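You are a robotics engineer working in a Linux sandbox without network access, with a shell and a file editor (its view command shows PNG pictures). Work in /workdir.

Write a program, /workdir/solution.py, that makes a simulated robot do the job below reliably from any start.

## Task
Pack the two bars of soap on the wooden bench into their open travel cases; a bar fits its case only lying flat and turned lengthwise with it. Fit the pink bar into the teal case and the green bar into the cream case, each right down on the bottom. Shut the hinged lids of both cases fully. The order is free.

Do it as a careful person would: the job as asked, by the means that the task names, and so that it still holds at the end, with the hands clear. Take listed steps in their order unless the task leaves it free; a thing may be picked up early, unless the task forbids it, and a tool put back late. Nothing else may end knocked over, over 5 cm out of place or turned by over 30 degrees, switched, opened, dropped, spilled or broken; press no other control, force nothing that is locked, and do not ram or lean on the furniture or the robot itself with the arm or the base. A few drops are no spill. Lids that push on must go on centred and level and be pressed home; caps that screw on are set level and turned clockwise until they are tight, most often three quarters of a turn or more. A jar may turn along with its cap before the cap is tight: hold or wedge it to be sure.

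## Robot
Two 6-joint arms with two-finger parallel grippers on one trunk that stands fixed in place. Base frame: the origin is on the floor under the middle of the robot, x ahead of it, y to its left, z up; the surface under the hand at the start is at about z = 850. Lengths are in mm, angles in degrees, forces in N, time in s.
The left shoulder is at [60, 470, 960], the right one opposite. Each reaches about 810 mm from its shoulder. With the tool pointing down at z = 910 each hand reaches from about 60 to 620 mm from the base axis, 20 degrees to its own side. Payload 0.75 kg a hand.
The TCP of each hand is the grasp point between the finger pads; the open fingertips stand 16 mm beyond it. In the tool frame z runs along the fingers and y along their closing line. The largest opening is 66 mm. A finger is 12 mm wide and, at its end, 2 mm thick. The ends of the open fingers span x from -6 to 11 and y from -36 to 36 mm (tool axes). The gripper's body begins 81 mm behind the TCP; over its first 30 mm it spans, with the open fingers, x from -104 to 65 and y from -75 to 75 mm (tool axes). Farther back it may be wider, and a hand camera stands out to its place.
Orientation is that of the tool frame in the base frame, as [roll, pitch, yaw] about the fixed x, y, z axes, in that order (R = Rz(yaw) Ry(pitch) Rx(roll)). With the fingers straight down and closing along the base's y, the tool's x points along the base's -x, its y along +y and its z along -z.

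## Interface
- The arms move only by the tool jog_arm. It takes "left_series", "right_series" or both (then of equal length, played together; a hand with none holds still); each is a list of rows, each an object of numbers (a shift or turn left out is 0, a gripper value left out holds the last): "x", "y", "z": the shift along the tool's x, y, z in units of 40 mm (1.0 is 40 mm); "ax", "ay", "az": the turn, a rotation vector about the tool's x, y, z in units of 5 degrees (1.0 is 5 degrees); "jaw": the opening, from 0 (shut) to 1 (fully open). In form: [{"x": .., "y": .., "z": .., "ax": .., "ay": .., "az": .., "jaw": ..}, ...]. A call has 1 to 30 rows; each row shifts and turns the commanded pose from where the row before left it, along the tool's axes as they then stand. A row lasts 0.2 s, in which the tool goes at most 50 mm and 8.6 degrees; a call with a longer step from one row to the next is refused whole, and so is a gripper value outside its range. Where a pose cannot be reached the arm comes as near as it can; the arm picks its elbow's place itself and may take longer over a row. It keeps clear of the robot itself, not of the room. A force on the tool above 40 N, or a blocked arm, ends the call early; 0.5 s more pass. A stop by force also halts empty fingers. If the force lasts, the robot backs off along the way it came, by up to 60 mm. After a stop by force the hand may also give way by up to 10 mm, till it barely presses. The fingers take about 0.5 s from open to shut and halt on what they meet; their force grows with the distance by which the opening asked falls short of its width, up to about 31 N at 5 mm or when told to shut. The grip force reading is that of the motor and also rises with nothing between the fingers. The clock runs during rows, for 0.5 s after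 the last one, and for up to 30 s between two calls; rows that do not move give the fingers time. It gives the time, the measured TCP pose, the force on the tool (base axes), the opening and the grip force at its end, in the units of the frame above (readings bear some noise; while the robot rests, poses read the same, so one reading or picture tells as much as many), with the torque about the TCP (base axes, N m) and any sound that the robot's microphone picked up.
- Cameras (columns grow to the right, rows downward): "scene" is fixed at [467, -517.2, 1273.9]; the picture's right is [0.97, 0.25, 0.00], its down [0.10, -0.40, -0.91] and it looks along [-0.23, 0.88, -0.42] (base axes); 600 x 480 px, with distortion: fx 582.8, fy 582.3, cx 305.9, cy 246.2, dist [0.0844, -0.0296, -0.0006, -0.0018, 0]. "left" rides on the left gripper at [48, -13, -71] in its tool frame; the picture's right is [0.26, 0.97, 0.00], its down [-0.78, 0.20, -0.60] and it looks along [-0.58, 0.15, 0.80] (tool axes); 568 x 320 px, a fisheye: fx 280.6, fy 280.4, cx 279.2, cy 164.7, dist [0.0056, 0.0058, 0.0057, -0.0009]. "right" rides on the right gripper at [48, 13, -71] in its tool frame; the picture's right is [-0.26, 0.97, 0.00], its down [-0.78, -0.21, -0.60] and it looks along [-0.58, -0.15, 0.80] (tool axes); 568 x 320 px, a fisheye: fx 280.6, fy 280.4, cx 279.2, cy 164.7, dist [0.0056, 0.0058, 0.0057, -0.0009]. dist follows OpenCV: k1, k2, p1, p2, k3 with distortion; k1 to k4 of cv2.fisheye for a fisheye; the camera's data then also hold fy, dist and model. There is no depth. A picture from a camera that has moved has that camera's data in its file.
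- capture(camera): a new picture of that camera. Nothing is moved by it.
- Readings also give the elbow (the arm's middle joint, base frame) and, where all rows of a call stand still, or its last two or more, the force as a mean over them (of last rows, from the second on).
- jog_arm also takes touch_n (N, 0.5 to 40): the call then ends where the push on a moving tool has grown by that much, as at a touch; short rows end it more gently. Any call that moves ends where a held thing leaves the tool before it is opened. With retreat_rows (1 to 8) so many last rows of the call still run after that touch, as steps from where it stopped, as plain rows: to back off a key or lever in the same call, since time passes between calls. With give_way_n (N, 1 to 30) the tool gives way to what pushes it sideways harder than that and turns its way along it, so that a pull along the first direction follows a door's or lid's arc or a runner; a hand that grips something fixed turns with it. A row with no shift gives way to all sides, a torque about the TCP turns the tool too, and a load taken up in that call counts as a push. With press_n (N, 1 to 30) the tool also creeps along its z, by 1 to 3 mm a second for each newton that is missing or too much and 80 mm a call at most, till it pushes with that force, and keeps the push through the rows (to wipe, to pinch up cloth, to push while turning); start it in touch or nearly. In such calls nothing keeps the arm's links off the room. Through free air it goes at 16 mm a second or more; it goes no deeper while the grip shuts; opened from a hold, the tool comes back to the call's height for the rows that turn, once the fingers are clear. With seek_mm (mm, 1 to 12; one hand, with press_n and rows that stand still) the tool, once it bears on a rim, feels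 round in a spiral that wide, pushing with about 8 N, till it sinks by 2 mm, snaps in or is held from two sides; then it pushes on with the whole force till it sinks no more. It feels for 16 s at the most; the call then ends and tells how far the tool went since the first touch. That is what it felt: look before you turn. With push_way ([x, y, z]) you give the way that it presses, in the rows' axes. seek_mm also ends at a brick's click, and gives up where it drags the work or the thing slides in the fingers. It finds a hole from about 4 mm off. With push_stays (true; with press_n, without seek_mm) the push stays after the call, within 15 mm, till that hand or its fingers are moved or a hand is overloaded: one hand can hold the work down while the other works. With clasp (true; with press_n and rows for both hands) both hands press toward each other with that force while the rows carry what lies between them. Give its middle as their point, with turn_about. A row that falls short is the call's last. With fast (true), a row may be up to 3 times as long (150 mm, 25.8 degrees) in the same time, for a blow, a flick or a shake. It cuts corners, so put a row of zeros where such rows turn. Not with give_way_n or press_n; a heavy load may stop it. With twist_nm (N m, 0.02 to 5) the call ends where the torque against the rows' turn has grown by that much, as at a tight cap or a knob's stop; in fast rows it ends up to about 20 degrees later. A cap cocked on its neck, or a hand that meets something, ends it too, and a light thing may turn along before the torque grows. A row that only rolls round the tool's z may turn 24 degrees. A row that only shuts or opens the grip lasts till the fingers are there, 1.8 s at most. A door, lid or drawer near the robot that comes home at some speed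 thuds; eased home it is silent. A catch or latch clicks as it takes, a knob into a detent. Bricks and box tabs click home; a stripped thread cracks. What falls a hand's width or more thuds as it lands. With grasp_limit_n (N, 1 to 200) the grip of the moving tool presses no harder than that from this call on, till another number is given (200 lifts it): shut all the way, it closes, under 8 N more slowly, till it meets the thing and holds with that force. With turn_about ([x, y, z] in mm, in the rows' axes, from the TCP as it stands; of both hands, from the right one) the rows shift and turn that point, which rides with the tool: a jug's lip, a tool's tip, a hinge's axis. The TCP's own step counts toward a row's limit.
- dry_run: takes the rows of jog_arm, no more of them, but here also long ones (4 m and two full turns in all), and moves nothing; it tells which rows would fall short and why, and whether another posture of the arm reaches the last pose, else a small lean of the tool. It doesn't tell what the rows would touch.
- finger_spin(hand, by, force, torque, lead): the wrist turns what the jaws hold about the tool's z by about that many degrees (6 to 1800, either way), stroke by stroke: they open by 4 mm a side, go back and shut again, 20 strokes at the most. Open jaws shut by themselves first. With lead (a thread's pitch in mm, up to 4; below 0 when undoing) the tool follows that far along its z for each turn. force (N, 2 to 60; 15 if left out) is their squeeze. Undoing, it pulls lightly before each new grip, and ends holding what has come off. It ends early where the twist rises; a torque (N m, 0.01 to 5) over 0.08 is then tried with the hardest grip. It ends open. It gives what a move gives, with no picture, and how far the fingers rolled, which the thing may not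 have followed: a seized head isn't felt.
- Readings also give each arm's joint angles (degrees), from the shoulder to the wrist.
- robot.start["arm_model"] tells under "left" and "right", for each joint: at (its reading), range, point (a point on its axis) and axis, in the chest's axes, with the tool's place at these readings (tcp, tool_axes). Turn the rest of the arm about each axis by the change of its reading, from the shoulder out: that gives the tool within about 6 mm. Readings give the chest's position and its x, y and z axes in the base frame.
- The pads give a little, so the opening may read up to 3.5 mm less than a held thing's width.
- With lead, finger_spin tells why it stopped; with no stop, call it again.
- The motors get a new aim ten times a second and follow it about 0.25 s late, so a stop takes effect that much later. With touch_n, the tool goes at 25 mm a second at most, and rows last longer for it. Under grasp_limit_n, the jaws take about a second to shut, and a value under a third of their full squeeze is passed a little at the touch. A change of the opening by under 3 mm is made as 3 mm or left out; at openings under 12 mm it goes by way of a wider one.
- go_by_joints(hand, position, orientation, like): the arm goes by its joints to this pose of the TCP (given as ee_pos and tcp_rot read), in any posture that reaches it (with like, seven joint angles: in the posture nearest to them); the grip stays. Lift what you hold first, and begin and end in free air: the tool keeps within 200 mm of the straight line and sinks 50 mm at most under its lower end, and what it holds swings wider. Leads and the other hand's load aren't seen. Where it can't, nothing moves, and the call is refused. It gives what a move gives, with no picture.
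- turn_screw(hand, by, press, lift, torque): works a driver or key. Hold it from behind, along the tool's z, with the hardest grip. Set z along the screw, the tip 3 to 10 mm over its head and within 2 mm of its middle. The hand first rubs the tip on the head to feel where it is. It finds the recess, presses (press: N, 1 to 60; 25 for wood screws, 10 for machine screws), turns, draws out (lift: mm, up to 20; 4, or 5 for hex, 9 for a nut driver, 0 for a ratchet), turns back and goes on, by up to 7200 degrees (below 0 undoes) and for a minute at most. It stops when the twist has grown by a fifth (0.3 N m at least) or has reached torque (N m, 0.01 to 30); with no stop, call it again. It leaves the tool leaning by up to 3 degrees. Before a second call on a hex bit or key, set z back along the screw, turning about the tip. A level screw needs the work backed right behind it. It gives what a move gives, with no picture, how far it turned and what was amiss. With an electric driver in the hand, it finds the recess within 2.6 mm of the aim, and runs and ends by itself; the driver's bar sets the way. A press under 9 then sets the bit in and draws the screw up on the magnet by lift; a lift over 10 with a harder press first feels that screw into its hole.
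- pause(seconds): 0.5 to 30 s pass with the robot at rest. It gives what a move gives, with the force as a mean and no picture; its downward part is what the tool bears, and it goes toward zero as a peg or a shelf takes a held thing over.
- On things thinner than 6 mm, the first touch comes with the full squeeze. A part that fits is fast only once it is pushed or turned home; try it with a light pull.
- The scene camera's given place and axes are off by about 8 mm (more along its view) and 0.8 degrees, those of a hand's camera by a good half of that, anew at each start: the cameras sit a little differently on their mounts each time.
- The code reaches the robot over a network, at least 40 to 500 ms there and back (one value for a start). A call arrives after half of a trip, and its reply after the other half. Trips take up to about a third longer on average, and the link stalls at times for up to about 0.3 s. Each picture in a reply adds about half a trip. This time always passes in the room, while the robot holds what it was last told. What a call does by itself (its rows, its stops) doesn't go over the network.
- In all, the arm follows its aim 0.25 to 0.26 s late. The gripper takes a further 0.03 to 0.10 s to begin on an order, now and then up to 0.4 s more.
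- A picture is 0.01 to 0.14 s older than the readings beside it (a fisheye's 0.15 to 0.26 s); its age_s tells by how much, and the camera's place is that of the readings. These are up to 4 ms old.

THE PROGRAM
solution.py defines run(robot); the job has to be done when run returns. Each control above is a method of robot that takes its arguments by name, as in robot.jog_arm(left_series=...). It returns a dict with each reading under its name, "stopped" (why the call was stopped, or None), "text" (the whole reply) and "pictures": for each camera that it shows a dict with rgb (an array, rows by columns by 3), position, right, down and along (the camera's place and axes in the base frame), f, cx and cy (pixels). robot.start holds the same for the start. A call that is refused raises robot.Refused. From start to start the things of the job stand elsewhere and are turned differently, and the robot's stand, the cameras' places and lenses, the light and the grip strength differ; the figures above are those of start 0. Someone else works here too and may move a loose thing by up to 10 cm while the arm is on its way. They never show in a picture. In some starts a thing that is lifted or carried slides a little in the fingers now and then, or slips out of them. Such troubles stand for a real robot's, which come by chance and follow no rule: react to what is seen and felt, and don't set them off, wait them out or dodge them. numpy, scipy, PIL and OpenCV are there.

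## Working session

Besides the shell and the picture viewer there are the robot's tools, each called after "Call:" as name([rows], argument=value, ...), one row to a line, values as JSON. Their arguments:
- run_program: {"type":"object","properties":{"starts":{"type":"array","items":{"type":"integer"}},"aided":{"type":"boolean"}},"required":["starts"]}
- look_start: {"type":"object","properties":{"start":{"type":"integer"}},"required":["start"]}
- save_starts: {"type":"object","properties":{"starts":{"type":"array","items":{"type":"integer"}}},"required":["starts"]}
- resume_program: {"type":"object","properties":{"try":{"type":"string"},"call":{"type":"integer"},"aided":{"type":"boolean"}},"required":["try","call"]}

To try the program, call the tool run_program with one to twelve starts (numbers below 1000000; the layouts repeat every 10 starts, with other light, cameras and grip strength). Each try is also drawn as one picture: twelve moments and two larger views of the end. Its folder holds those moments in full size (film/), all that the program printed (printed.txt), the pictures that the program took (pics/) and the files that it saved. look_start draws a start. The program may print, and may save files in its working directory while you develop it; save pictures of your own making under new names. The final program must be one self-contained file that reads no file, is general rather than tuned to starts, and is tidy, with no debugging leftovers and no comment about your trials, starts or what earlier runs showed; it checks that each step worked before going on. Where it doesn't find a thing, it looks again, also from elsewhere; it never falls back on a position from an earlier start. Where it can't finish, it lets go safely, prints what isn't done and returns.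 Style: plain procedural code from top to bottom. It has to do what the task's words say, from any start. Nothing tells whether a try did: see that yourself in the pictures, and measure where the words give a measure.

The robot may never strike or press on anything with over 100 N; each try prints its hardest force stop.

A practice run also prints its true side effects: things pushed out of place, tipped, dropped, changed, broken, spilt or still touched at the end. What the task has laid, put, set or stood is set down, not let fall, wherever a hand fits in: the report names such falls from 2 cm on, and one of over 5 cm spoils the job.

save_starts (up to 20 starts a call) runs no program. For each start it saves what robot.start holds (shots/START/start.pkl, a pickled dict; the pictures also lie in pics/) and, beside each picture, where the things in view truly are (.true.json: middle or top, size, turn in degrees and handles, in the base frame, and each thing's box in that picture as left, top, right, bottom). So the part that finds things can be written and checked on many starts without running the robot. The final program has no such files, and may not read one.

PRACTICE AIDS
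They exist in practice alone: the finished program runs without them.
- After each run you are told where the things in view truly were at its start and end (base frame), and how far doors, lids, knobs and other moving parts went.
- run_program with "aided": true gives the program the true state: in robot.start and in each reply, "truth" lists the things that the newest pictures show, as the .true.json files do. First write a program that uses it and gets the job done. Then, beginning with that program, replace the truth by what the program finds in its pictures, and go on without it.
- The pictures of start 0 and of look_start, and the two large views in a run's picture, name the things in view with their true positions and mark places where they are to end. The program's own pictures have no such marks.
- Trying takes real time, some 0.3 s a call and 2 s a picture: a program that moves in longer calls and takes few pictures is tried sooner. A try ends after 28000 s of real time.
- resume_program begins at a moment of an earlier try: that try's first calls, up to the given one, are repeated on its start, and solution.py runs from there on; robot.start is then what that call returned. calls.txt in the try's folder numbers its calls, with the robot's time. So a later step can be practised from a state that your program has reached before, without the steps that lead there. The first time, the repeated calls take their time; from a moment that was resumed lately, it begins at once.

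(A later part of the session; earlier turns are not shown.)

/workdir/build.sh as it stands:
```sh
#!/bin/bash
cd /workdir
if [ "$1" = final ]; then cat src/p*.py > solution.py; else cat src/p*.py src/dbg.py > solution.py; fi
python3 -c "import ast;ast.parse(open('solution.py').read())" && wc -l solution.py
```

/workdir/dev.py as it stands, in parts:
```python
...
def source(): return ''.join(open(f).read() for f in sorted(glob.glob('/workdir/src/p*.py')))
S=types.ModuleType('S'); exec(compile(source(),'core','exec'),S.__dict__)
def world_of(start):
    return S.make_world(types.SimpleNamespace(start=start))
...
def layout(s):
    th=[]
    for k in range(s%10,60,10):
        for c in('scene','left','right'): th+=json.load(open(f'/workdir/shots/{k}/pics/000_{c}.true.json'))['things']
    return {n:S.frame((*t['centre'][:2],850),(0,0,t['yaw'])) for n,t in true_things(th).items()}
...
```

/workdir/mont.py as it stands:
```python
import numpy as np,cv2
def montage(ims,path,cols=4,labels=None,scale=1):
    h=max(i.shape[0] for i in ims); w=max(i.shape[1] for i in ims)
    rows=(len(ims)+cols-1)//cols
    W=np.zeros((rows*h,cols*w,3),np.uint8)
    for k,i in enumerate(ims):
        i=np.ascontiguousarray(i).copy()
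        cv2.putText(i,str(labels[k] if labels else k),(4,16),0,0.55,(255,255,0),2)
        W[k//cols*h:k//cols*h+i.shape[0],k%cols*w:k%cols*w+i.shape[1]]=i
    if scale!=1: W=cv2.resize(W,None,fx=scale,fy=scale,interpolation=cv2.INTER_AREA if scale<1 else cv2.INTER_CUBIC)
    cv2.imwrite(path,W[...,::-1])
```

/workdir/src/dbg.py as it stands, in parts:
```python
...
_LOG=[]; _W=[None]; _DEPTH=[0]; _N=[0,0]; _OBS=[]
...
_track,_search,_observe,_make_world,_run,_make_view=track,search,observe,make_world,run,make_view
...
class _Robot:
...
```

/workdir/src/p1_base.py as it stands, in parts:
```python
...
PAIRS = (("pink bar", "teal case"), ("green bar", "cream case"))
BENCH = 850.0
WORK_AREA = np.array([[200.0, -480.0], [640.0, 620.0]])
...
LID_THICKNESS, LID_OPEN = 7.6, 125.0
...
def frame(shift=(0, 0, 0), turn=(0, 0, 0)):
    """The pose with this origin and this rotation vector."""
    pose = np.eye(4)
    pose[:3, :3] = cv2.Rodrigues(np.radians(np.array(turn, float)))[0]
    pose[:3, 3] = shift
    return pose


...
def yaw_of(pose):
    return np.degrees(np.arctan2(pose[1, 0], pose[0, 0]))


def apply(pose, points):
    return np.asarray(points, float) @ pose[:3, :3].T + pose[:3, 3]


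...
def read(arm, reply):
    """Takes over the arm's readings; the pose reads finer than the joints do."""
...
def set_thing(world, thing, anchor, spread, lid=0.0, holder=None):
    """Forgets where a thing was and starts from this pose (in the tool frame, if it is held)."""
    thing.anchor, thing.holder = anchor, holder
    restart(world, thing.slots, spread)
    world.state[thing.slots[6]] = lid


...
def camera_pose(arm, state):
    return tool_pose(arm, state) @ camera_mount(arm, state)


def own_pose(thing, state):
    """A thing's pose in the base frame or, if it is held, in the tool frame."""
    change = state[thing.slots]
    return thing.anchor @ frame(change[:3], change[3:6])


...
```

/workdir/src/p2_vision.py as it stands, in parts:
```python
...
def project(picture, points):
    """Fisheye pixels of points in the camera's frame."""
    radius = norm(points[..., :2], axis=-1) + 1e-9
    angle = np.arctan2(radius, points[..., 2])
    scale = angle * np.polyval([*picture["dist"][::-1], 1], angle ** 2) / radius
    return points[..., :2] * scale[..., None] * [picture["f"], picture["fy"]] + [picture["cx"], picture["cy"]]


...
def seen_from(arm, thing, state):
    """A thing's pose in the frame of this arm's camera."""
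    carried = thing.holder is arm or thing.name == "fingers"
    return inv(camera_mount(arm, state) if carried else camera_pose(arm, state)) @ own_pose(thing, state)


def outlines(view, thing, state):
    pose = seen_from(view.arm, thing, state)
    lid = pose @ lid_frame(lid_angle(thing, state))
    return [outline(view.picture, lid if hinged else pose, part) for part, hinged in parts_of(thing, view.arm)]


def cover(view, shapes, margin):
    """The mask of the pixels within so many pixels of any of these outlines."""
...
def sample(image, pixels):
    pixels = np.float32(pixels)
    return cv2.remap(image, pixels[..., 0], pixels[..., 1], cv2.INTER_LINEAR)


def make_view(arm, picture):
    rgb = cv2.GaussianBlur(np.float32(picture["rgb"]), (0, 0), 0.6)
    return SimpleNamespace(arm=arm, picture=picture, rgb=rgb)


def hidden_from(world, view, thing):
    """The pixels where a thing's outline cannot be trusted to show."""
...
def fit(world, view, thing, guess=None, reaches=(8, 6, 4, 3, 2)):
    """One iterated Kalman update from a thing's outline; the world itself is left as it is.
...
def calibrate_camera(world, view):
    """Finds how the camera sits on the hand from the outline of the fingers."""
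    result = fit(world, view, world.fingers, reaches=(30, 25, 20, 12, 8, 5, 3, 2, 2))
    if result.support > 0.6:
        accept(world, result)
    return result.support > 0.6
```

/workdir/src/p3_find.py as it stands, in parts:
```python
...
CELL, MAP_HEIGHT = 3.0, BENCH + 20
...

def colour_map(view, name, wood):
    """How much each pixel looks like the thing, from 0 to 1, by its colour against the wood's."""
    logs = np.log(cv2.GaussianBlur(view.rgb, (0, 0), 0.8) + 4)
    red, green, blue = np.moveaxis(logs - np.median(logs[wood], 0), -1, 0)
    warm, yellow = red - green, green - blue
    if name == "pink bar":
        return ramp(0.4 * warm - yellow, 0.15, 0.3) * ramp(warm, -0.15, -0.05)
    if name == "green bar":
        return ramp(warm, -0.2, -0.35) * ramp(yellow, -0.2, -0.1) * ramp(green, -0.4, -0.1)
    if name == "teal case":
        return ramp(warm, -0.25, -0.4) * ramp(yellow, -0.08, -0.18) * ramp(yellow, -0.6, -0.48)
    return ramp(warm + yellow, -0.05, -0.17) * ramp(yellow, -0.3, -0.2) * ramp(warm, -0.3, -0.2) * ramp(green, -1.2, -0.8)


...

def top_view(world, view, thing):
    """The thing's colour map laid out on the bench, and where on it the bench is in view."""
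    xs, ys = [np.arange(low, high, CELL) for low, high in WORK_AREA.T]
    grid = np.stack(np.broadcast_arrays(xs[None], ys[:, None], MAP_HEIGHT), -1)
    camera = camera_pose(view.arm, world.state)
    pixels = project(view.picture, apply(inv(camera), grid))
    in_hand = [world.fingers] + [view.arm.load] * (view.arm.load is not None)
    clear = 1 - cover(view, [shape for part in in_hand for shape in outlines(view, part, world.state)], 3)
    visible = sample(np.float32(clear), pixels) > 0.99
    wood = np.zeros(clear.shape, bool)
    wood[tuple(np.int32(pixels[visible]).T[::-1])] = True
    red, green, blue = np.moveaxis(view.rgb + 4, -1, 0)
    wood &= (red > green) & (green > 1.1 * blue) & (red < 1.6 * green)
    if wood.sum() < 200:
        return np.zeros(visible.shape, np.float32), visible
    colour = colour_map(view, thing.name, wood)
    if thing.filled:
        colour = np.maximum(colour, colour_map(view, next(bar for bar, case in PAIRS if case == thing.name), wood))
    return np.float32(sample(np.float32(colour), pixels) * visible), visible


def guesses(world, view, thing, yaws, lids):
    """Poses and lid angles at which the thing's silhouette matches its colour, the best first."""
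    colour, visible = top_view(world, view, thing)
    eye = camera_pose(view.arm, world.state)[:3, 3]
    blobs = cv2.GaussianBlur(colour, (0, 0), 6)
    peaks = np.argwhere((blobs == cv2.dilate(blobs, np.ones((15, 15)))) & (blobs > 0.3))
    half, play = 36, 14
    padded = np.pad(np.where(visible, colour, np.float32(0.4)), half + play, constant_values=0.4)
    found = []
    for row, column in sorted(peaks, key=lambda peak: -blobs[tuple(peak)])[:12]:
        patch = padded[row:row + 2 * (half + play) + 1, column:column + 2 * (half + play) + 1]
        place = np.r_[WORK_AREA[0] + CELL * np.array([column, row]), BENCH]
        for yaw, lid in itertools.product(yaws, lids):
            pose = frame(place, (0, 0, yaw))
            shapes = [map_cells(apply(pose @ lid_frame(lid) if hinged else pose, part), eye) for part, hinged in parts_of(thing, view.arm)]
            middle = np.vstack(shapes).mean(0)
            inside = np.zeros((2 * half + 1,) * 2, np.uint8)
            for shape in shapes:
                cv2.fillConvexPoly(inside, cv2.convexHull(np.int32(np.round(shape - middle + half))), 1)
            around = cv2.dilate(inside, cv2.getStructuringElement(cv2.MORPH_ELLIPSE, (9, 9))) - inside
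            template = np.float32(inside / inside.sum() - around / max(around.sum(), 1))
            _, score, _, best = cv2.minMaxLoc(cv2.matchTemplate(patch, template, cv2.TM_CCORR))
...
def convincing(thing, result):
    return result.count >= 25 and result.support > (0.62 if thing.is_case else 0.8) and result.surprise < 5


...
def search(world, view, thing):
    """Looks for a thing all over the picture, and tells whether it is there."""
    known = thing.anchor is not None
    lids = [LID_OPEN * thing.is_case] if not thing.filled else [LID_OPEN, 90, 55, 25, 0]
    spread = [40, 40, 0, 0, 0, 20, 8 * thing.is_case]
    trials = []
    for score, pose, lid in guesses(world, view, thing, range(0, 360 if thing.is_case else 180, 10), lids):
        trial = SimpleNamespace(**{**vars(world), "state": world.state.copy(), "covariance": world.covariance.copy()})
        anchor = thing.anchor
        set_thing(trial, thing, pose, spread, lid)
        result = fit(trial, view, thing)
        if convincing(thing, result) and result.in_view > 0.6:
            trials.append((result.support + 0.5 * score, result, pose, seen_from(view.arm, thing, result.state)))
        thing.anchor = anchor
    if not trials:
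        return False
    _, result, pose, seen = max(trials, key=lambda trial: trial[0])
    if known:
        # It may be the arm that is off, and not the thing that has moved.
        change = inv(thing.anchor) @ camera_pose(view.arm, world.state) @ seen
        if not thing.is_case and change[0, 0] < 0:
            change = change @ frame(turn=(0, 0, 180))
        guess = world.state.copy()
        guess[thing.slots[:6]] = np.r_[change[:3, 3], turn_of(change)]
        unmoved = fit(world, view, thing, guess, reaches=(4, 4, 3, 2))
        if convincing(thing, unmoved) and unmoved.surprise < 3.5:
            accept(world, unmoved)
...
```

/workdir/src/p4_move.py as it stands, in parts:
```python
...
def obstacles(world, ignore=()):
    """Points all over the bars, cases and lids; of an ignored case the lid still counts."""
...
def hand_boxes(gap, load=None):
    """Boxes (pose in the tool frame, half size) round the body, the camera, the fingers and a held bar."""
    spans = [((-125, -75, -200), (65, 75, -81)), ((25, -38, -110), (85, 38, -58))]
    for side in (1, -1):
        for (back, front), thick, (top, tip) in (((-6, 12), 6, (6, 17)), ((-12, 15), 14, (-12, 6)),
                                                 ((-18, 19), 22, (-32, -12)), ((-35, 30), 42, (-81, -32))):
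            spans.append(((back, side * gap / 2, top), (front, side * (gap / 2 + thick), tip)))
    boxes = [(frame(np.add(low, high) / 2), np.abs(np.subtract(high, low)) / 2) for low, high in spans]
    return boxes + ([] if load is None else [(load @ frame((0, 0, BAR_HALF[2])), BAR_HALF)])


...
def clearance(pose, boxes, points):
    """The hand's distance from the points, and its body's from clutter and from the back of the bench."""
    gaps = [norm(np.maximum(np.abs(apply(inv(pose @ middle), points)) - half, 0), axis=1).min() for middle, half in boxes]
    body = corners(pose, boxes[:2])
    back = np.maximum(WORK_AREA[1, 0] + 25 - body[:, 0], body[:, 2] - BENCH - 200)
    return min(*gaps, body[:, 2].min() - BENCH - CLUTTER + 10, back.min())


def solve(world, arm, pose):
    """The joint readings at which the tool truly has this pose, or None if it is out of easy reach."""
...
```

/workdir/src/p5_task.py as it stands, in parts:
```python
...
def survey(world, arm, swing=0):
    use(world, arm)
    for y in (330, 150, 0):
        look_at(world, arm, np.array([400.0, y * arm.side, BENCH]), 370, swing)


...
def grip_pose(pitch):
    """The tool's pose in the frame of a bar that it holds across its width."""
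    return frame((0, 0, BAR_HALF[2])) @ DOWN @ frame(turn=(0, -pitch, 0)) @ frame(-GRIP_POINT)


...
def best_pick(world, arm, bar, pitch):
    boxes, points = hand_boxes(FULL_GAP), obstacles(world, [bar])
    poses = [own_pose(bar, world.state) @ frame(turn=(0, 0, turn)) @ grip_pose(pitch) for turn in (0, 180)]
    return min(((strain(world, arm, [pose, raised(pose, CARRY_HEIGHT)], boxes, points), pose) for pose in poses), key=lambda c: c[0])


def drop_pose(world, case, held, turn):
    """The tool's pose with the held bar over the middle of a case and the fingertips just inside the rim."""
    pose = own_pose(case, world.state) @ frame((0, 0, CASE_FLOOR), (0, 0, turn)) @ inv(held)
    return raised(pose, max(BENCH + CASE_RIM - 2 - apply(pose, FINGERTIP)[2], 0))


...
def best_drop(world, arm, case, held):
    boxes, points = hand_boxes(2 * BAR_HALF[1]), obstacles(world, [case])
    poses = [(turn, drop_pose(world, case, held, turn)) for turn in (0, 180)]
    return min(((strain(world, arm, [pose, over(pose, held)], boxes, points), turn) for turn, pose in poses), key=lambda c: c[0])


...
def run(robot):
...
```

Call:
run_program(starts=[2])

```text
start 2: the program ran to its end; ended at 30 s after 16 calls; force stops 0; side effects: none; picture: runs/007_start2/film.png
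truly, at the start (base frame, mm): soap bar middle [294.0, 272.0, 863.0], turned 84.0 degrees; soap case top [331.0, 71.0, 854.0], turned 102.0 degrees; soap case lid middle [278.0, 60.0, 905.0], turned to 125.3 degrees (shut 0.0, open 130.0); soap bar middle [312.0, -135.0, 863.0], turned 110.0 degrees; soap case top [415.0, -100.0, 854.0], turned -3.0 degrees; soap case lid middle [417.0, -46.0, 905.0], turned to 125.3 degrees (shut 0.0, open 130.0); soap case middle [331.0, 71.0, 865.0], turned 102.0 degrees; vitamin tablet middle [421.0, 130.0, 857.0], turned -90.0 degrees; vitamin tablet middle [421.0, 150.0, 857.0], turned -90.0 degrees; vitamin tablet middle [421.0, 110.0, 857.0], turned -90.0 degrees; tablet dish middle [432.0, 130.0, 857.0], turned -90.0 degrees; vitamin tablet middle [443.0, 130.0, 857.0], turned -90.0 degrees; vitamin tablet middle [443.0, 150.0, 857.0], turned -90.0 degrees; vitamin tablet middle [443.0, 110.0, 857.0], turned -90.0 degrees; soap case middle [415.0, -100.0, 865.0], turned -3.0 degrees; yellow wednesday lid middle [520.0, 130.0, 872.0], turned to -0.0 degrees (shut 0.0, open 115.0)
truly, at the end (base frame, mm): soap bar middle [294.0, 272.0, 863.0], turned 84.0 degrees; soap case top [331.0, 71.0, 854.0], turned 102.0 degrees; soap case lid middle [278.0, 60.0, 905.0], turned to 125.3 degrees (shut 0.0, open 130.0); soap bar middle [312.0, -135.0, 863.0], turned 110.0 degrees; soap case top [415.0, -100.0, 854.0], turned -3.0 degrees; soap case lid middle [417.0, -46.0, 905.0], turned to 125.3 degrees (shut 0.0, open 130.0); soap case middle [331.0, 71.0, 865.0], turned 102.0 degrees; vitamin tablet middle [421.0, 110.0, 857.0], turned -90.0 degrees; vitamin tablet middle [421.0, 130.0, 857.0], turned -90.0 degrees; vitamin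 tablet middle [421.0, 150.0, 857.0], turned -90.0 degrees; vitamin tablet middle [443.0, 110.0, 857.0], turned -90.0 degrees; tablet dish middle [432.0, 130.0, 857.0], turned -90.0 degrees; vitamin tablet middle [443.0, 130.0, 857.0], turned -90.0 degrees; vitamin tablet middle [443.0, 150.0, 857.0], turned -90.0 degrees; yellow friday lid middle [520.0, 70.0, 872.0], turned to -0.0 degrees (shut 0.0, open 115.0); soap case middle [415.0, -100.0, 865.0], turned -3.0 degrees
truly, parts that move: soap case lid turns from 0 (shut) to 130 (open) degrees: 125.3 at the start, 125.3 to 125.3 on the way, 125.3 at the end; soap case lid turns from 0 (shut) to 130 (open) degrees: 125.3 at the start, 125.3 to 125.3 on the way, 125.3 at the end; yellow wednesday lid turns from 0 (shut) to 115 (open) degrees: -0 at the start, -0 to -0 on the way, -0 at the end; yellow sunday lid turns from 0 (shut) to 115 (open) degrees: -0 at the start, -0 to -0 on the way, -0 at the end; yellow saturday lid turns from 0 (shut) to 115 (open) degrees: -0 at the start, -0 to -0 on the way, -0 at the end; crusher lever turns from 0 (shut) to 85 (open) degrees: 85 at the start, 85 to 85 on the way, 85 at the end; yellow friday lid turns from 0 (shut) to 115 (open) degrees: -0 at the start, -0 to -0 on the way, -0 at the end; yellow monday lid turns from 0 (shut) to 115 (open) degrees: -0 at the start, -0 to -0 on the way, -0 at the end
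CRASH Traceback (most recent call last):
AttributeError: 'NoneType' object has no attribute 'arm'
```

```bash
cd /workdir && cat runs/007_start2/trace.txt
```

```text
survey right
 anchor_aim left -> None gap 65.9
 travel [ 293.5  449.7 1096.7]y175 -> True miss [-0.2  0.9  0.3] F [11.5 -1.8  6.6] #2
 anchor_aim right -> None gap 65.9
 travel [ 278.7 -346.4 1107.1]y-158 -> True miss [-0.3  0.1 -0.4] F [9.4 5.9 5.1] #4
 obs0 SEARCH pink  no | SEARCH teal  no | SEARCH green no | SEARCH cream no  
 travel [ 292.5 -208.5 1107.1]y-137 -> True miss [-1.  -0.1  1.2] F [ -8.7 -11.1  -9.8] #6
 obs1 SEARCH pink  no | SEARCH teal  no | SEARCH green [ 332.8 -132.   850. ]y105 | SEARCH cream [418.7 -97.3 850. ]y-8  lid122.9
 travel [ 305.4  -77.7 1107.1]y-126 -> True miss [-0.7  0.6 -2.7] F [-10.8 -19.8 -14.6] #8
 obs2 SEARCH pink  no | SEARCH teal  no | green 0.52/1.00/2.6 | cream 1.00/0.95/2.0  lid124.2
= survey None
survey left
 travel [ 293.5 -449.7 1096.7]y-175 -> True miss [ 0.4 -2.2  0.3] F [10.3  1.9  6.8] #10
 travel [ 278.7  346.4 1107.1]y158 -> True miss [-1.6  0.9  0.3] F [-8.6  6.1 -9.2] #11
 obs3 SEARCH pink  [281.3 258.8 850. ]y82 | SEARCH teal  [315.4  67.4 850. ]y99 | green 0.11/0.00/0.0!  lid124.6
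 travel [ 292.5  208.5 1107.1]y137 -> True miss [-0.4 -0.4 -1.2] F [-9.2 11.6 -9.6] #13
 obs4 pink  0.52/1.00/1.3 | teal  0.58/1.00/0.9 | cream 0.50/0.26/2.3! | SEARCH cream [434.  142.9 850. ]y90  lid126.0 lid117.8
 travel [ 305.4   77.7 1107.1]y126 -> True miss [ 1.  -0.6 -2.4] F [-13.3  21.8 -14.2] #15
 obs5 teal  0.88/1.00/1.9 | cream 1.00/0.39/5.0! | SEARCH cream [423.6 -99.2 850. ]y-2  lid125.5 lid126.8
= survey None
plan_transfer pink bar teal case
= plan_transfer None
CRASH Traceback (most recent call last):
  File "solution.py", line 1026, in run
    try: _run(_Robot(robot))
         ~~~~^^^^^^^^^^^^^^^
  File "solution.py", line 956, in run
    use(world, plan.arm)
               ^^^^^^^^
AttributeError: 'NoneType' object has no attribute 'arm'

END pink bar [297.1 277.1 850. ]y84 0.0
END teal case [336.9  74.  850. ]y102 125.5
END green bar [ 298.9 -132.3  850. ]y110 0.0
END cream case [423.6 -99.2 850. ]y-2 126.8
END left [ 0.1  0.1 -0.  -3.3  0.1  2.7 -0.1 -0.1  2.7 -0.9  0.9 -1.1  0.   0.2 -0.2]
END right [-0.1 -0.4  0.5  1.4  2.4 -5.1  0.2 -0.  -0.2  2.9 -2.6  4.1  0.1  0.1 -0.2]
cpu 3 calls 16 clock 29.2
```

```bash
cd /workdir && cat > mo.py <<'E'
import sys,cv2,glob
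from mont import montage
d=sys.argv[1]; ids=[int(a) for a in sys.argv[2].split(',')]; cols=int(sys.argv[3]) if len(sys.argv)>3 else 2; sc=float(sys.argv[4]) if len(sys.argv)>4 else 1
montage([cv2.imread(f'runs/{d}/o{i:03d}.jpg')[...,::-1] for i in ids],'pics/m.png',cols,ids,sc)
E
python3 mo.py 007_start2 0,1,2,3,4,5 2 0.9
cat >> dev.py <<'E'
class Done(BaseException): pass
class Replay:
    "plays a log back call by call"
    class Refused(Exception): pass
    def __init__(s,path,upto=10**9):
        s.log=pickle.load(open(path,'rb')); s.start=s.log[0][2]; s.i=0; s.upto=upto
    def __getattr__(s,n):
        def f(**k):
            s.i+=1
            if s.i>=len(s.log) or s.i>s.upto or s.log[s.i][0]!=n: raise Done()
            return s.log[s.i][2]
        return f
def replay(run,upto=10**9):
    box=[]; mk=S.make_world
    S.make_world=lambda r:(box.append(mk(r)),box[0])[1]
    try: S.run(Replay(f'/workdir/runs/{run}/log.pkl',upto))
    except Done: pass
    except Exception as e: print('exc',repr(e))
    S.make_world=mk
    return box[0]
E
cat > /tmp/t.py <<'E'
import sys; sys.path.insert(0,'/workdir')
from dev import *
w=replay('007_start2'); arm=w.arms[0]; bar=w.things['pink bar']; case=w.things['teal case']
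for p in (0,20):
    held=S.inv(S.grip_pose(p))
    print(S.best_drop(w,arm,case,held),S.best_pick(w,arm,bar,p)[0])
    for turn in(0,180):
        pose=S.drop_pose(w,case,held,turn); print(pose,S.solve(w,arm,pose),S.clearance(pose,S.hand_boxes(50),S.obstacles(w,[case])))
E
python3 /tmp/t.py
```

```text
exc AttributeError("'NoneType' object has no attribute 'arm'")
(inf, 0) 0.0
[[  0.21  -0.98   0.   336.17]
 [ -0.98  -0.21   0.    77.39]
 [  0.     0.    -1.   894.7 ]
 [  0.     0.     0.     1.  ]] [ 54.75  28.95  80.81   3.35  70.07 154.31] 0.5502506334568125
[[ -0.21   0.98   0.   337.65]
 [  0.98   0.21   0.    70.54]
 [  0.     0.    -1.   894.7 ]
 [  0.     0.     0.     1.  ]] [ 55.08  30.21  78.66   3.31  71.05 -25.35] 0.5502506334568125
(inf, 0) 3.0768967845317863
[[  0.2   -0.98  -0.07 337.17]
 [ -0.92  -0.21   0.33  72.77]
 [ -0.34   0.    -0.94 894.89]
 [  0.     0.     0.     1.  ]] [ 57.74  44.34  55.72  -3.45  98.58 157.39] 0.0
[[ -0.2    0.98   0.07 336.65]
 [  0.92   0.21  -0.33  75.16]
 [ -0.34   0.    -0.94 894.89]
 [  0.     0.     0.     1.  ]] [ 51.24  19.43  98.97  15.94  44.17 -36.9 ] 0.0
```

View /workdir/pics/m.png

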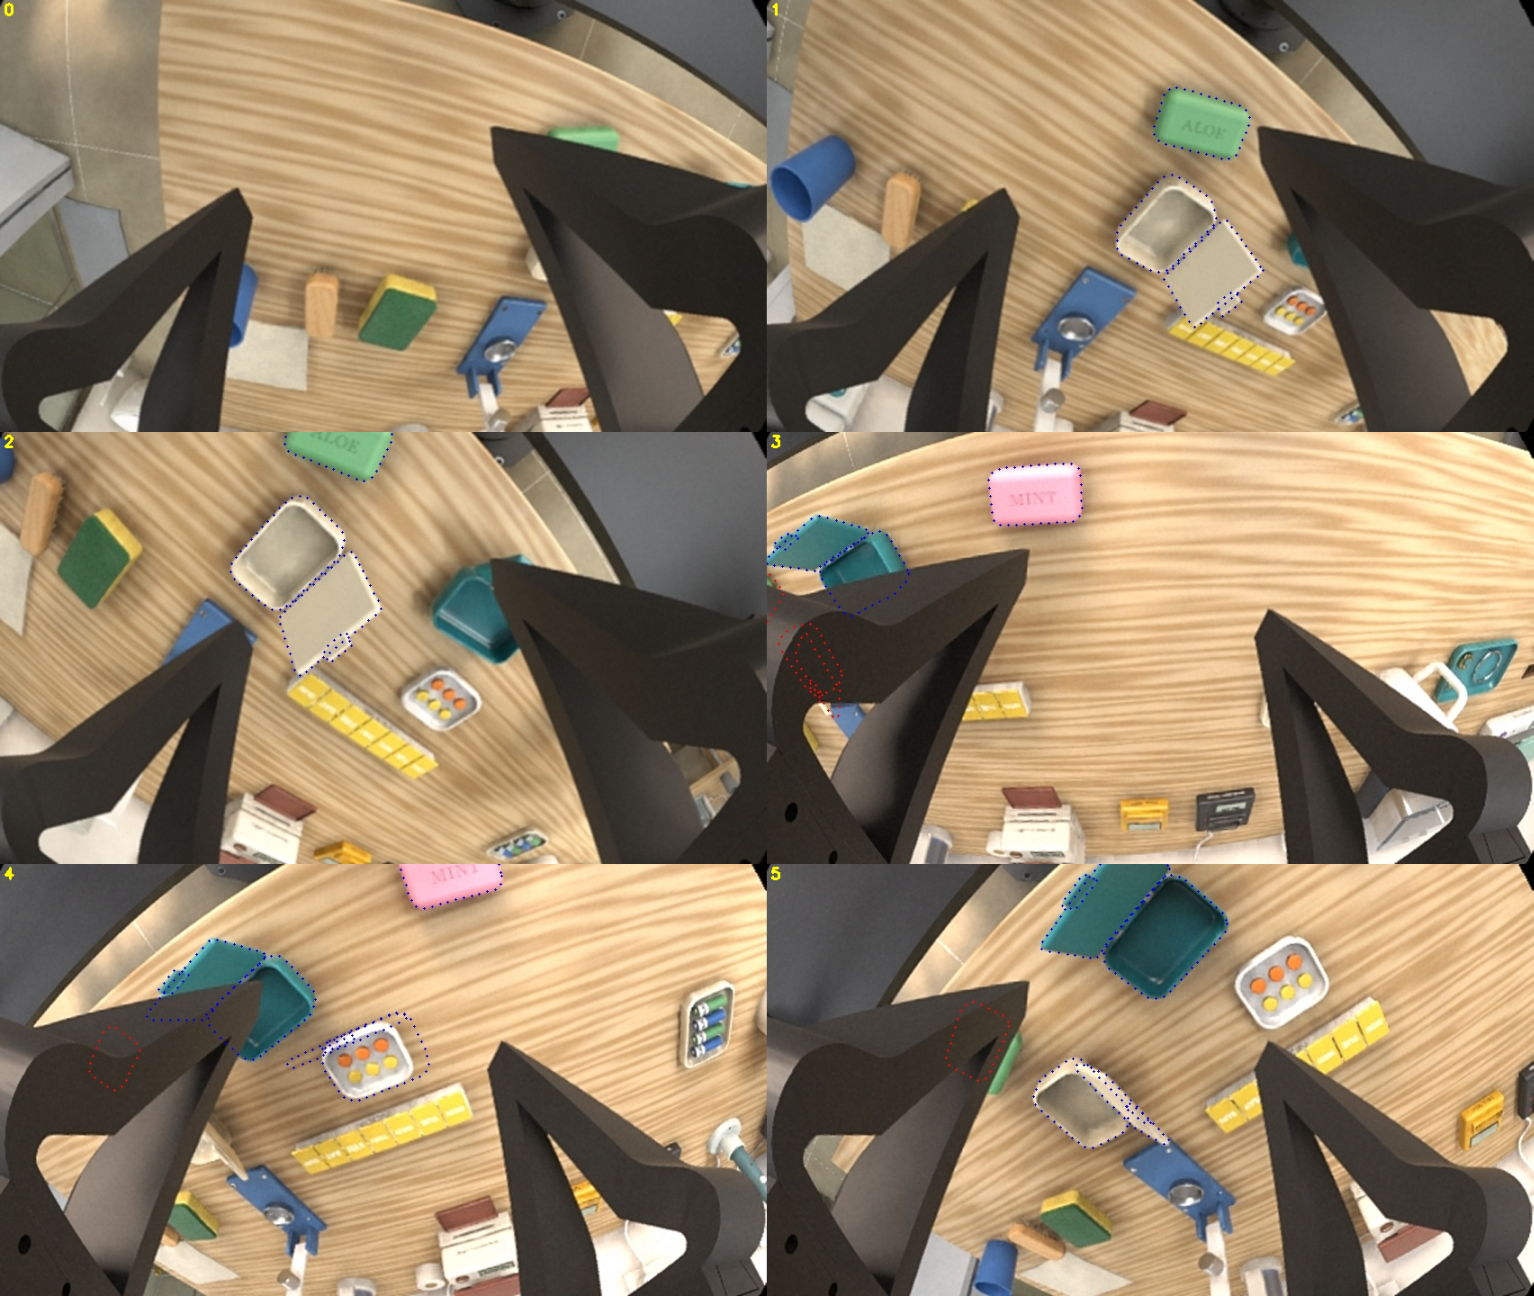

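```bash
cd /workdir && python3 - <<'E'
s=open('src/p4_move.py').read()
a=s.index("    for side in (1, -1):\n        for (back, front)"); b=s.index("    boxes = [(frame(np.add")
s=s[:a]+'''    for side, (tip, top) in itertools.product((1, -1), itertools.pairwise((17, 11, 4, -4, -14, -28, -48, -81))):
        back, front, thick = [np.interp(top, [-81, -48, -30, 17], sizes) for sizes in ([-35, -28, -18, -3], [30, 30, 19, 9], [42, 30, 21, 2])]
        spans.append(((back, side * gap / 2, top), (front, side * (gap / 2 + thick), tip)))
'''+s[b:]
s=s.replace("itertools.pairwise((17, 11, 4, -4, -14, -28, -48, -81))","zip(levels, levels[1:])").replace("    for side, (tip, top) in","    levels = (17, 11, 4, -4, -14, -28, -48, -81)\n    for side, (tip, top) in")
open('src/p4_move.py','w').write(s)
s=open('src/p3_find.py').read()
a=s.index("def top_view"); b=s.index("def guesses")
s=s[:a]+'''def map_pixels(world, view):
    """The pixel of each cell of the top view, and which pixels are clear of the hand and its load."""
    xs, ys = [np.arange(low, high, CELL) for low, high in WORK_AREA.T]
    grid = np.stack(np.broadcast_arrays(xs[None], ys[:, None], MAP_HEIGHT), -1)
    in_hand = [world.fingers] + [view.arm.load] * (view.arm.load is not None)
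    clear = 1 - cover(view, [shape for part in in_hand for shape in outlines(view, part, world.state)], 3)
    return project(view.picture, apply(inv(camera_pose(view.arm, world.state)), grid)), clear


def against_wood(view, pixels, clear):
    """The picture's log colours less those of the bench's wood."""
    logs = np.log(cv2.GaussianBlur(view.rgb, (0, 0), 0.8) + 4)
    bench = sample(logs, pixels)[sample(np.float32(clear), pixels) > 0.99]
    warm, yellow = -np.diff(bench).T
    wood = bench[(warm > 0) & (warm < 0.5) & (yellow > 0.1)]
    return logs - np.median(wood if len(wood) > 100 else logs.reshape(-1, 3), 0)


def filling(view, thing, state, colour, hidden):
    """How much more of the thing's colour there is inside its outline than just outside."""
    shapes = outlines(view, thing, state)
    inside, around = cover(view, shapes, 0), cover(view, shapes, 8) - cover(view, shapes, 2)
    return cv2.mean(colour, inside * (1 - hidden))[0] - cv2.mean(colour, around * (1 - hidden))[0]


'''+s[b:]
s=s.replace('''def colour_map(view, name, wood):
    """How much each pixel looks like the thing, from 0 to 1, by its colour against the wood's."""
    logs = np.log(cv2.GaussianBlur(view.rgb, (0, 0), 0.8) + 4)
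    red, green, blue = np.moveaxis(logs - np.median(logs[wood], 0), -1, 0)
''','''def colour_map(logs, name):
    """How much each pixel looks like the thing, from 0 to 1, by its colour against the wood's."""
    red, green, blue = np.moveaxis(logs, -1, 0)
''')
s=s.replace('''def guesses(world, view, thing, yaws, lids):
    """Poses and lid angles at which the thing's silhouette matches its colour, the best first."""
    colour, visible = top_view(world, view, thing)
''','''def guesses(world, view, thing, colour, visible):
    """Poses and lid angles at which the thing's silhouette matches its colour in the top view, the best first."""
    yaws = range(0, 360 if thing.is_case else 180, 10)
    lids = (LID_OPEN, 90, 55, 25, 0) if thing.filled else (LID_OPEN * thing.is_case,)
''')
s=s.replace("blobs = cv2.GaussianBlur(colour, (0, 0), 6)","blobs = cv2.GaussianBlur(colour * visible, (0, 0), 6)")
s=s.replace('''        for yaw, lid in itertools.product(yaws, lids):
''','''        if thing.anchor is not None and norm(place - own_pose(thing, world.state)[:3, 3]) > 170:
            continue
        for yaw, lid in itertools.product(yaws, lids):
''')
a=s.index("    known = thing.anchor is not None"); b=s.index("    if not trials:")
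s=s[:a]+'''    pixels, clear = map_pixels(world, view)
    logs = against_wood(view, pixels, clear)
    names = next(pair for pair in PAIRS if thing.name in pair) if thing.filled else [thing.name]
    colour = np.float32(np.max([colour_map(logs, name) for name in names], 0))
    anchor, trials = thing.anchor, []
    for _, pose, lid in guesses(world, view, thing, sample(colour, pixels), sample(np.float32(clear), pixels) > 0.99):
        trial = SimpleNamespace(**{**vars(world), "state": world.state.copy(), "covariance": world.covariance.copy()})
        set_thing(trial, thing, pose, [40, 40, 0, 0, 0, 20, 8 if thing.filled else 2 * thing.is_case], lid)
        result = fit(trial, view, thing)
        if convincing(thing, result) and result.in_view > 0.6:
            fill = filling(view, thing, result.state, colour, hidden_from(trial, view, thing))
            if fill > 0.45 and fill + result.support > 1.35:
                trials.append((result.support + fill, result, pose, seen_from(view.arm, thing, result.state)))
    thing.anchor = anchor
'''+s[b:]
s=s.replace("    if known:\n","    if anchor is not None:\n")
open('src/p3_find.py','w').write(s)
s=open('src/p5_task.py').read()
s=s.replace("np.array([400.0, y * arm.side, BENCH]), 370","np.array([370.0, y * arm.side, BENCH]), 380")
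open('src/p5_task.py','w').write(s)
E
cat > t2.py <<'E'
from dev import *
L=[layout(s) for s in range(10)]
rows=[]; cur=[]
of=S.filling
def fl(view,thing,state,colour,hidden):
    f=of(view,thing,state,colour,hidden); P=S.own_pose(thing,state); T=cur[0][thing.name]
    d=np.linalg.norm((P-T)[:3,3]); dy=(S.yaw_of(P)-S.yaw_of(T)+180)%360-180
    if not thing.is_case: dy=(dy+90)%180-90
    rows.append((thing.name,d<70 and abs(dy)<15,f,last[0].support,last[0].in_view,d,dy,cur[1],cur[2])); return f
S.filling=fl
last=[0]; ofit=S.fit
def ft(*a,**k): last[0]=ofit(*a,**k); return last[0]
S.fit=ft
wrong=[];n=0
for s in range(60):
    st=pickle.load(open(f'shots/{s}/start.pkl','rb'))
    for i in(0,1):
        w=world_of(st); arm=w.arms[i]; cur[:]=[L[s%10],s,arm.hand]
        v=S.make_view(arm,st['pictures'][arm.hand]); S.calibrate_camera(w,v)
        for name in ('pink bar','teal case','green bar','cream case'):
            t=w.things[name]
            if S.search(w,v,t):
                n+=1; P=S.own_pose(t,w.state); T=L[s%10][name]; dy=(S.yaw_of(P)-S.yaw_of(T)+180)%360-180
                if not t.is_case: dy=(dy+90)%180-90
                if np.linalg.norm((P-T)[:3,3])>70 or abs(dy)>15: wrong.append((s,arm.hand,name,P[:3,3],dy))
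print(n,wrong)
for n in ('pink bar','green bar','teal case','cream case'):
    g=np.array([r[2:5] for r in rows if r[0]==n and r[1]]); print(n,len(g),'fill',np.percentile(g[:,0],[0,5,25,50]),'sup',np.percentile(g[:,1],[0,5,25,50]),'sum',np.percentile(g[:,0]+g[:,1],[0,5,25,50]))
    for r in sorted([r for r in rows if r[0]==n and not r[1]],key=lambda r:-r[2]-r[3])[:5]: print('    wrong',np.array(r[2:7]),r[7:])
E
python3 t2.py; python3 /tmp/t.py | grep -v '^ \[' ; ./build.sh
```

```text
270 [(10, 'right', 'teal case', array([409.73, 270.35, 850.  ]), np.float64(-176.76110376369246)), (35, 'left', 'cream case', array([471.87,  81.99, 850.  ]), np.float64(179.84661490825658))]
pink bar 209 fill [0.8  0.94 0.99 1.  ] sup [0.81 0.96 1.   1.  ] sum [1.8  1.92 1.98 1.99]
green bar 184 fill [0.77 0.84 0.94 0.95] sup [0.86 0.97 1.   1.  ] sum [1.76 1.81 1.94 1.95]
teal case 113 fill [0.75 0.88 0.96 0.97] sup [0.63 0.75 0.94 0.97] sum [1.46 1.67 1.88 1.94]
    wrong [   0.84    0.84    0.62   15.42 -176.76] (10, 'right')
    wrong [   0.83    0.84    0.62   11.66 -177.57] (10, 'right')
    wrong [   0.77    0.75    1.     48.53 -178.07] (50, 'left')
    wrong [ 0.85  0.63  0.6  11.18 90.81] (42, 'right')
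    wrong [   0.7     0.77    1.     28.74 -175.92] (0, 'left')
cream case 101 fill [0.62 0.83 0.91 0.94] sup [0.62 0.71 0.88 0.95] sum [1.33 1.62 1.79 1.89]
    wrong [  0.66   0.86   1.    16.29 179.52] (46, 'right')
    wrong [  0.68   0.8    0.99  15.3  178.3 ] (6, 'right')
    wrong [   0.64    0.8     0.62   19.36 -175.11] (58, 'left')
    wrong [  0.74   0.68   0.69   9.13 179.85] (35, 'left')
    wrong [  0.65   0.76   0.9    8.61 179.24] (14, 'left')
1044 solution.pyTraceback (most recent call last):
  File "/tmp/t.py", line 6, in <module>
    print(S.best_drop(w,arm,case,held),S.best_pick(w,arm,bar,p)[0])
          ~~~~~~~~~~~^^^^^^^^^^^^^^^^^
  File "core", line 858, in best_drop
  File "core", line 847, in drop_pose
  File "core", line 208, in own_pose
ValueError: matmul: Input operand 0 does not have enough dimensions (has 0, gufunc core with signature (n?,k),(k,m?)->(n?,m?) requires 1)
```

```bash
cd /workdir && sed -i 's/if fill > 0.45 and fill + result.support > 1.35:/if fill + result.support > 1.7:/' src/p3_find.py && cat > rp.py <<'E'
# replays a run's log through the present code, with the trace printed
from dev import *
run=sys.argv[1]; upto=int(sys.argv[2]) if len(sys.argv)>2 else 10**9
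D=types.ModuleType('D'); exec(compile(source()+open('/workdir/src/dbg.py').read(),'core','exec'),D.__dict__)
os.makedirs('/workdir/runs/replay',exist_ok=True); os.chdir('/workdir/runs/replay')
R=Replay(f'/workdir/runs/{run}/log.pkl',upto); D._LOG.append(('start',{},R.start))
try: D._run(D._Robot(R))
except Done: pass
w=D._W[0]
E
python3 rp.py 007_start2 2>&1 | tail -30
```

```text
survey right
 anchor_aim left -> None gap 65.9
 travel [ 293.5  449.7 1096.7]y175 -> True miss [-0.2  0.9  0.3] F [11.5 -1.8  6.6] #2
 anchor_aim right -> None gap 65.9
```

```bash
cd /workdir && ./build.sh
```

```text
1044 solution.py
```

Call:
run_program(starts=[2])

```text
start 2: the program ran to its end; ended at 29 s after 16 calls; force stops 0; side effects: none; picture: runs/008_start2/film.png
truly, at the start (base frame, mm): soap bar middle [294.0, 272.0, 863.0], turned 84.0 degrees; soap case top [331.0, 71.0, 854.0], turned 102.0 degrees; soap case lid middle [278.0, 60.0, 905.0], turned to 125.3 degrees (shut 0.0, open 130.0); soap bar middle [312.0, -135.0, 863.0], turned 110.0 degrees; soap case top [415.0, -100.0, 854.0], turned -3.0 degrees; soap case lid middle [417.0, -46.0, 905.0], turned to 125.3 degrees (shut 0.0, open 130.0); soap case middle [331.0, 71.0, 865.0], turned 102.0 degrees; vitamin tablet middle [421.0, 130.0, 857.0], turned -90.0 degrees; vitamin tablet middle [421.0, 150.0, 857.0], turned -90.0 degrees; vitamin tablet middle [421.0, 110.0, 857.0], turned -90.0 degrees; tablet dish middle [432.0, 130.0, 857.0], turned -90.0 degrees; vitamin tablet middle [443.0, 130.0, 857.0], turned -90.0 degrees; vitamin tablet middle [443.0, 150.0, 857.0], turned -90.0 degrees; vitamin tablet middle [443.0, 110.0, 857.0], turned -90.0 degrees; soap case middle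 [415.0, -100.0, 865.0], turned -3.0 degrees; yellow wednesday lid middle [520.0, 130.0, 872.0], turned to -0.0 degrees (shut 0.0, open 115.0)
truly, at the end (base frame, mm): soap bar middle [294.0, 272.0, 863.0], turned 84.0 degrees; soap case top [331.0, 71.0, 854.0], turned 102.0 degrees; soap case lid middle [278.0, 60.0, 905.0], turned to 125.3 degrees (shut 0.0, open 130.0); soap bar middle [312.0, -135.0, 863.0], turned 110.0 degrees; soap case top [415.0, -100.0, 854.0], turned -3.0 degrees; soap case lid middle [417.0, -46.0, 905.0], turned to 125.3 degrees (shut 0.0, open 130.0); soap case middle [331.0, 71.0, 865.0], turned 102.0 degrees; vitamin tablet middle [421.0, 110.0, 857.0], turned -90.0 degrees; vitamin tablet middle [421.0, 130.0, 857.0], turned -90.0 degrees; vitamin tablet middle [421.0, 150.0, 857.0], turned -90.0 degrees; tablet dish middle [432.0, 130.0, 857.0], turned -90.0 degrees; vitamin tablet middle [443.0, 110.0, 857.0], turned -90.0 degrees; vitamin tablet middle [443.0, 130.0, 857.0], turned -90.0 degrees; vitamin tablet middle [443.0, 150.0, 857.0], turned -90.0 degrees; rinse cup middle [560.0, -460.0, 893.0], turned -90.0 degrees; soap case middle [415.0, -100.0, 865.0], turned -3.0 degrees
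truly, parts that move: soap case lid turns from 0 (shut) to 130 (open) degrees: 125.3 at the start, 125.3 to 125.3 on the way, 125.3 at the end; soap case lid turns from 0 (shut) to 130 (open) degrees: 125.3 at the start, 125.3 to 125.3 on the way, 125.3 at the end; yellow wednesday lid turns from 0 (shut) to 115 (open) degrees: -0 at the start, -0 to -0 on the way, -0 at the end; yellow sunday lid turns from 0 (shut) to 115 (open) degrees: -0 at the start, -0 to -0 on the way, -0 at the end; yellow saturday lid turns from 0 (shut) to 115 (open) degrees: -0 at the start, -0 to -0 on the way, -0 at the end; crusher lever turns from 0 (shut) to 85 (open) degrees: 85 at the start, 85 to 85 on the way, 85 at the end; yellow friday lid turns from 0 (shut) to 115 (open) degrees: -0 at the start, -0 to -0 on the way, -0 at the end; yellow monday lid turns from 0 (shut) to 115 (open) degrees: -0 at the start, -0 to -0 on the way, -0 at the end
CRASH Traceback (most recent call last):
AttributeError: 'NoneType' object has no attribute 'arm'
```

```bash
cd /workdir && cat $(ls -d runs/0*_start2 | tail -1)/trace.txt
```

```text
survey right
 anchor_aim left -> None gap 65.9
 travel [ 293.5  449.7 1096.7]y175 -> True miss [-0.2  0.9  0.1] F [11.5 -1.8  6.8] #2
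 anchor_aim right -> None gap 65.9
 travel [ 244.7 -351.2 1115.9]y-156 -> True miss [-0.5  0.3 -0.4] F [8.  6.6 6.8] #4
 obs0 SEARCH pink  no | SEARCH teal  no | SEARCH green no | SEARCH cream no  
 travel [ 261.3 -215.8 1115.9]y-134 -> True miss [-1.3 -0.7  1. ] F [ -7.3 -10.2  -9.1] #6
 obs1 SEARCH pink  no | SEARCH teal  no | SEARCH green [ 329.7 -135.6  850. ]y105 | SEARCH cream [416.7 -99.4 850. ]y-8  lid124.9
 travel [ 275.4  -84.8 1115.9]y-123 -> True miss [-0.1  0.6 -2.2] F [ -8.6 -18.1 -13.8] #8
 obs2 SEARCH pink  no | SEARCH teal  no | green 0.78/1.00/2.6 | cream 1.00/0.95/1.7  lid124.4
= survey None
survey left
 travel [ 293.5 -449.7 1096.7]y-175 -> True miss [ 0.9 -1.8 -0. ] F [10.2  1.9  6.1] #10
 travel [ 244.7  351.2 1115.9]y156 -> True miss [-1.   0.7  0.3] F [ -7.5   6.  -10.6] #11
 obs3 SEARCH pink  [280.  256.6 850. ]y82 | SEARCH teal  no  
 travel [ 261.3  215.8 1115.9]y134 -> True miss [-0.7 -1.3 -1.1] F [ -7.8  11.2 -10.2] #13
 obs4 pink  0.84/1.00/1.3 | SEARCH teal  no | cream 0.62/0.32/2.5! | SEARCH cream no  
 travel [ 275.4   84.8 1115.9]y123 -> True miss [ 1.2  0.7 -1.5] F [ -9.1  18.9 -14.4] #15
 obs5 SEARCH teal  [335.3  78.1 850. ]y103 | green 0.57/1.00/1.8 | cream 1.00/0.90/2.0  lid124.7 lid125.2
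= survey None
plan_transfer pink bar teal case
= plan_transfer None
CRASH Traceback (most recent call last):
  File "solution.py", line 1034, in run
    try: _run(_Robot(robot))
         ~~~~^^^^^^^^^^^^^^^
  File "solution.py", line 964, in run
    use(world, plan.arm)
               ^^^^^^^^
AttributeError: 'NoneType' object has no attribute 'arm'

END pink bar [287.7 274.1 850. ]y83 0.0
END teal case [321.9  72.3 850. ]y102 124.7
END green bar [ 301.  -134.5  850. ]y109 0.0
END cream case [404.8 -99.9 850. ]y-3 125.2
END left [ 1.9  0.2 -0.3 -3.5  1.1  3.4 -0.5 -0.6  1.8 -1.1  0.9 -1.1  0.   0.3 -0.2]
END right [-0.4 -0.4  0.3  1.3  2.7 -5.2  0.7  0.5  1.   3.  -2.5  4.   0.1  0.1 -0.2]
cpu 3 calls 16 clock 29.0
```

```bash
cd /workdir && cat >> dev.py <<'E'
def true_world(s,L=None):
    w=world_of(pickle.load(open(f'/workdir/shots/{s}/start.pkl','rb')))
    for n,T in (L or layout(s)).items(): S.set_thing(w,w.things[n],T,np.zeros(7),125.3*w.things[n].is_case)
    return w
E
cat > /tmp/t.py <<'E'
import sys; sys.path.insert(0,'/workdir')
from dev import *
w=true_world(2); arm=w.arms[0]; bar=w.things['pink bar']; case=w.things['teal case']
for p in (0,20):
    held=S.inv(S.grip_pose(p))
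    pose=S.drop_pose(w,case,held,180); pts=S.obstacles(w,[case])
    print([round(float(S.norm(np.maximum(np.abs(S.apply(S.inv(pose@m),pts))-h,0),axis=1).min()),1) for m,h in S.hand_boxes(50)])
E
python3 /tmp/t.py
```

```text
[36.0, 37.1, 57.4, 57.5, 58.3, 60.2, 63.9, 68.6, 63.1, 3.0, 3.0, 3.4, 4.6, 6.4, 6.0, 8.9]
[29.6, 29.3, 57.4, 57.4, 57.8, 58.8, 61.3, 64.9, 75.2, 3.0, 0.8, 2.2, 3.5, 3.1, 0.8, 2.4]
```

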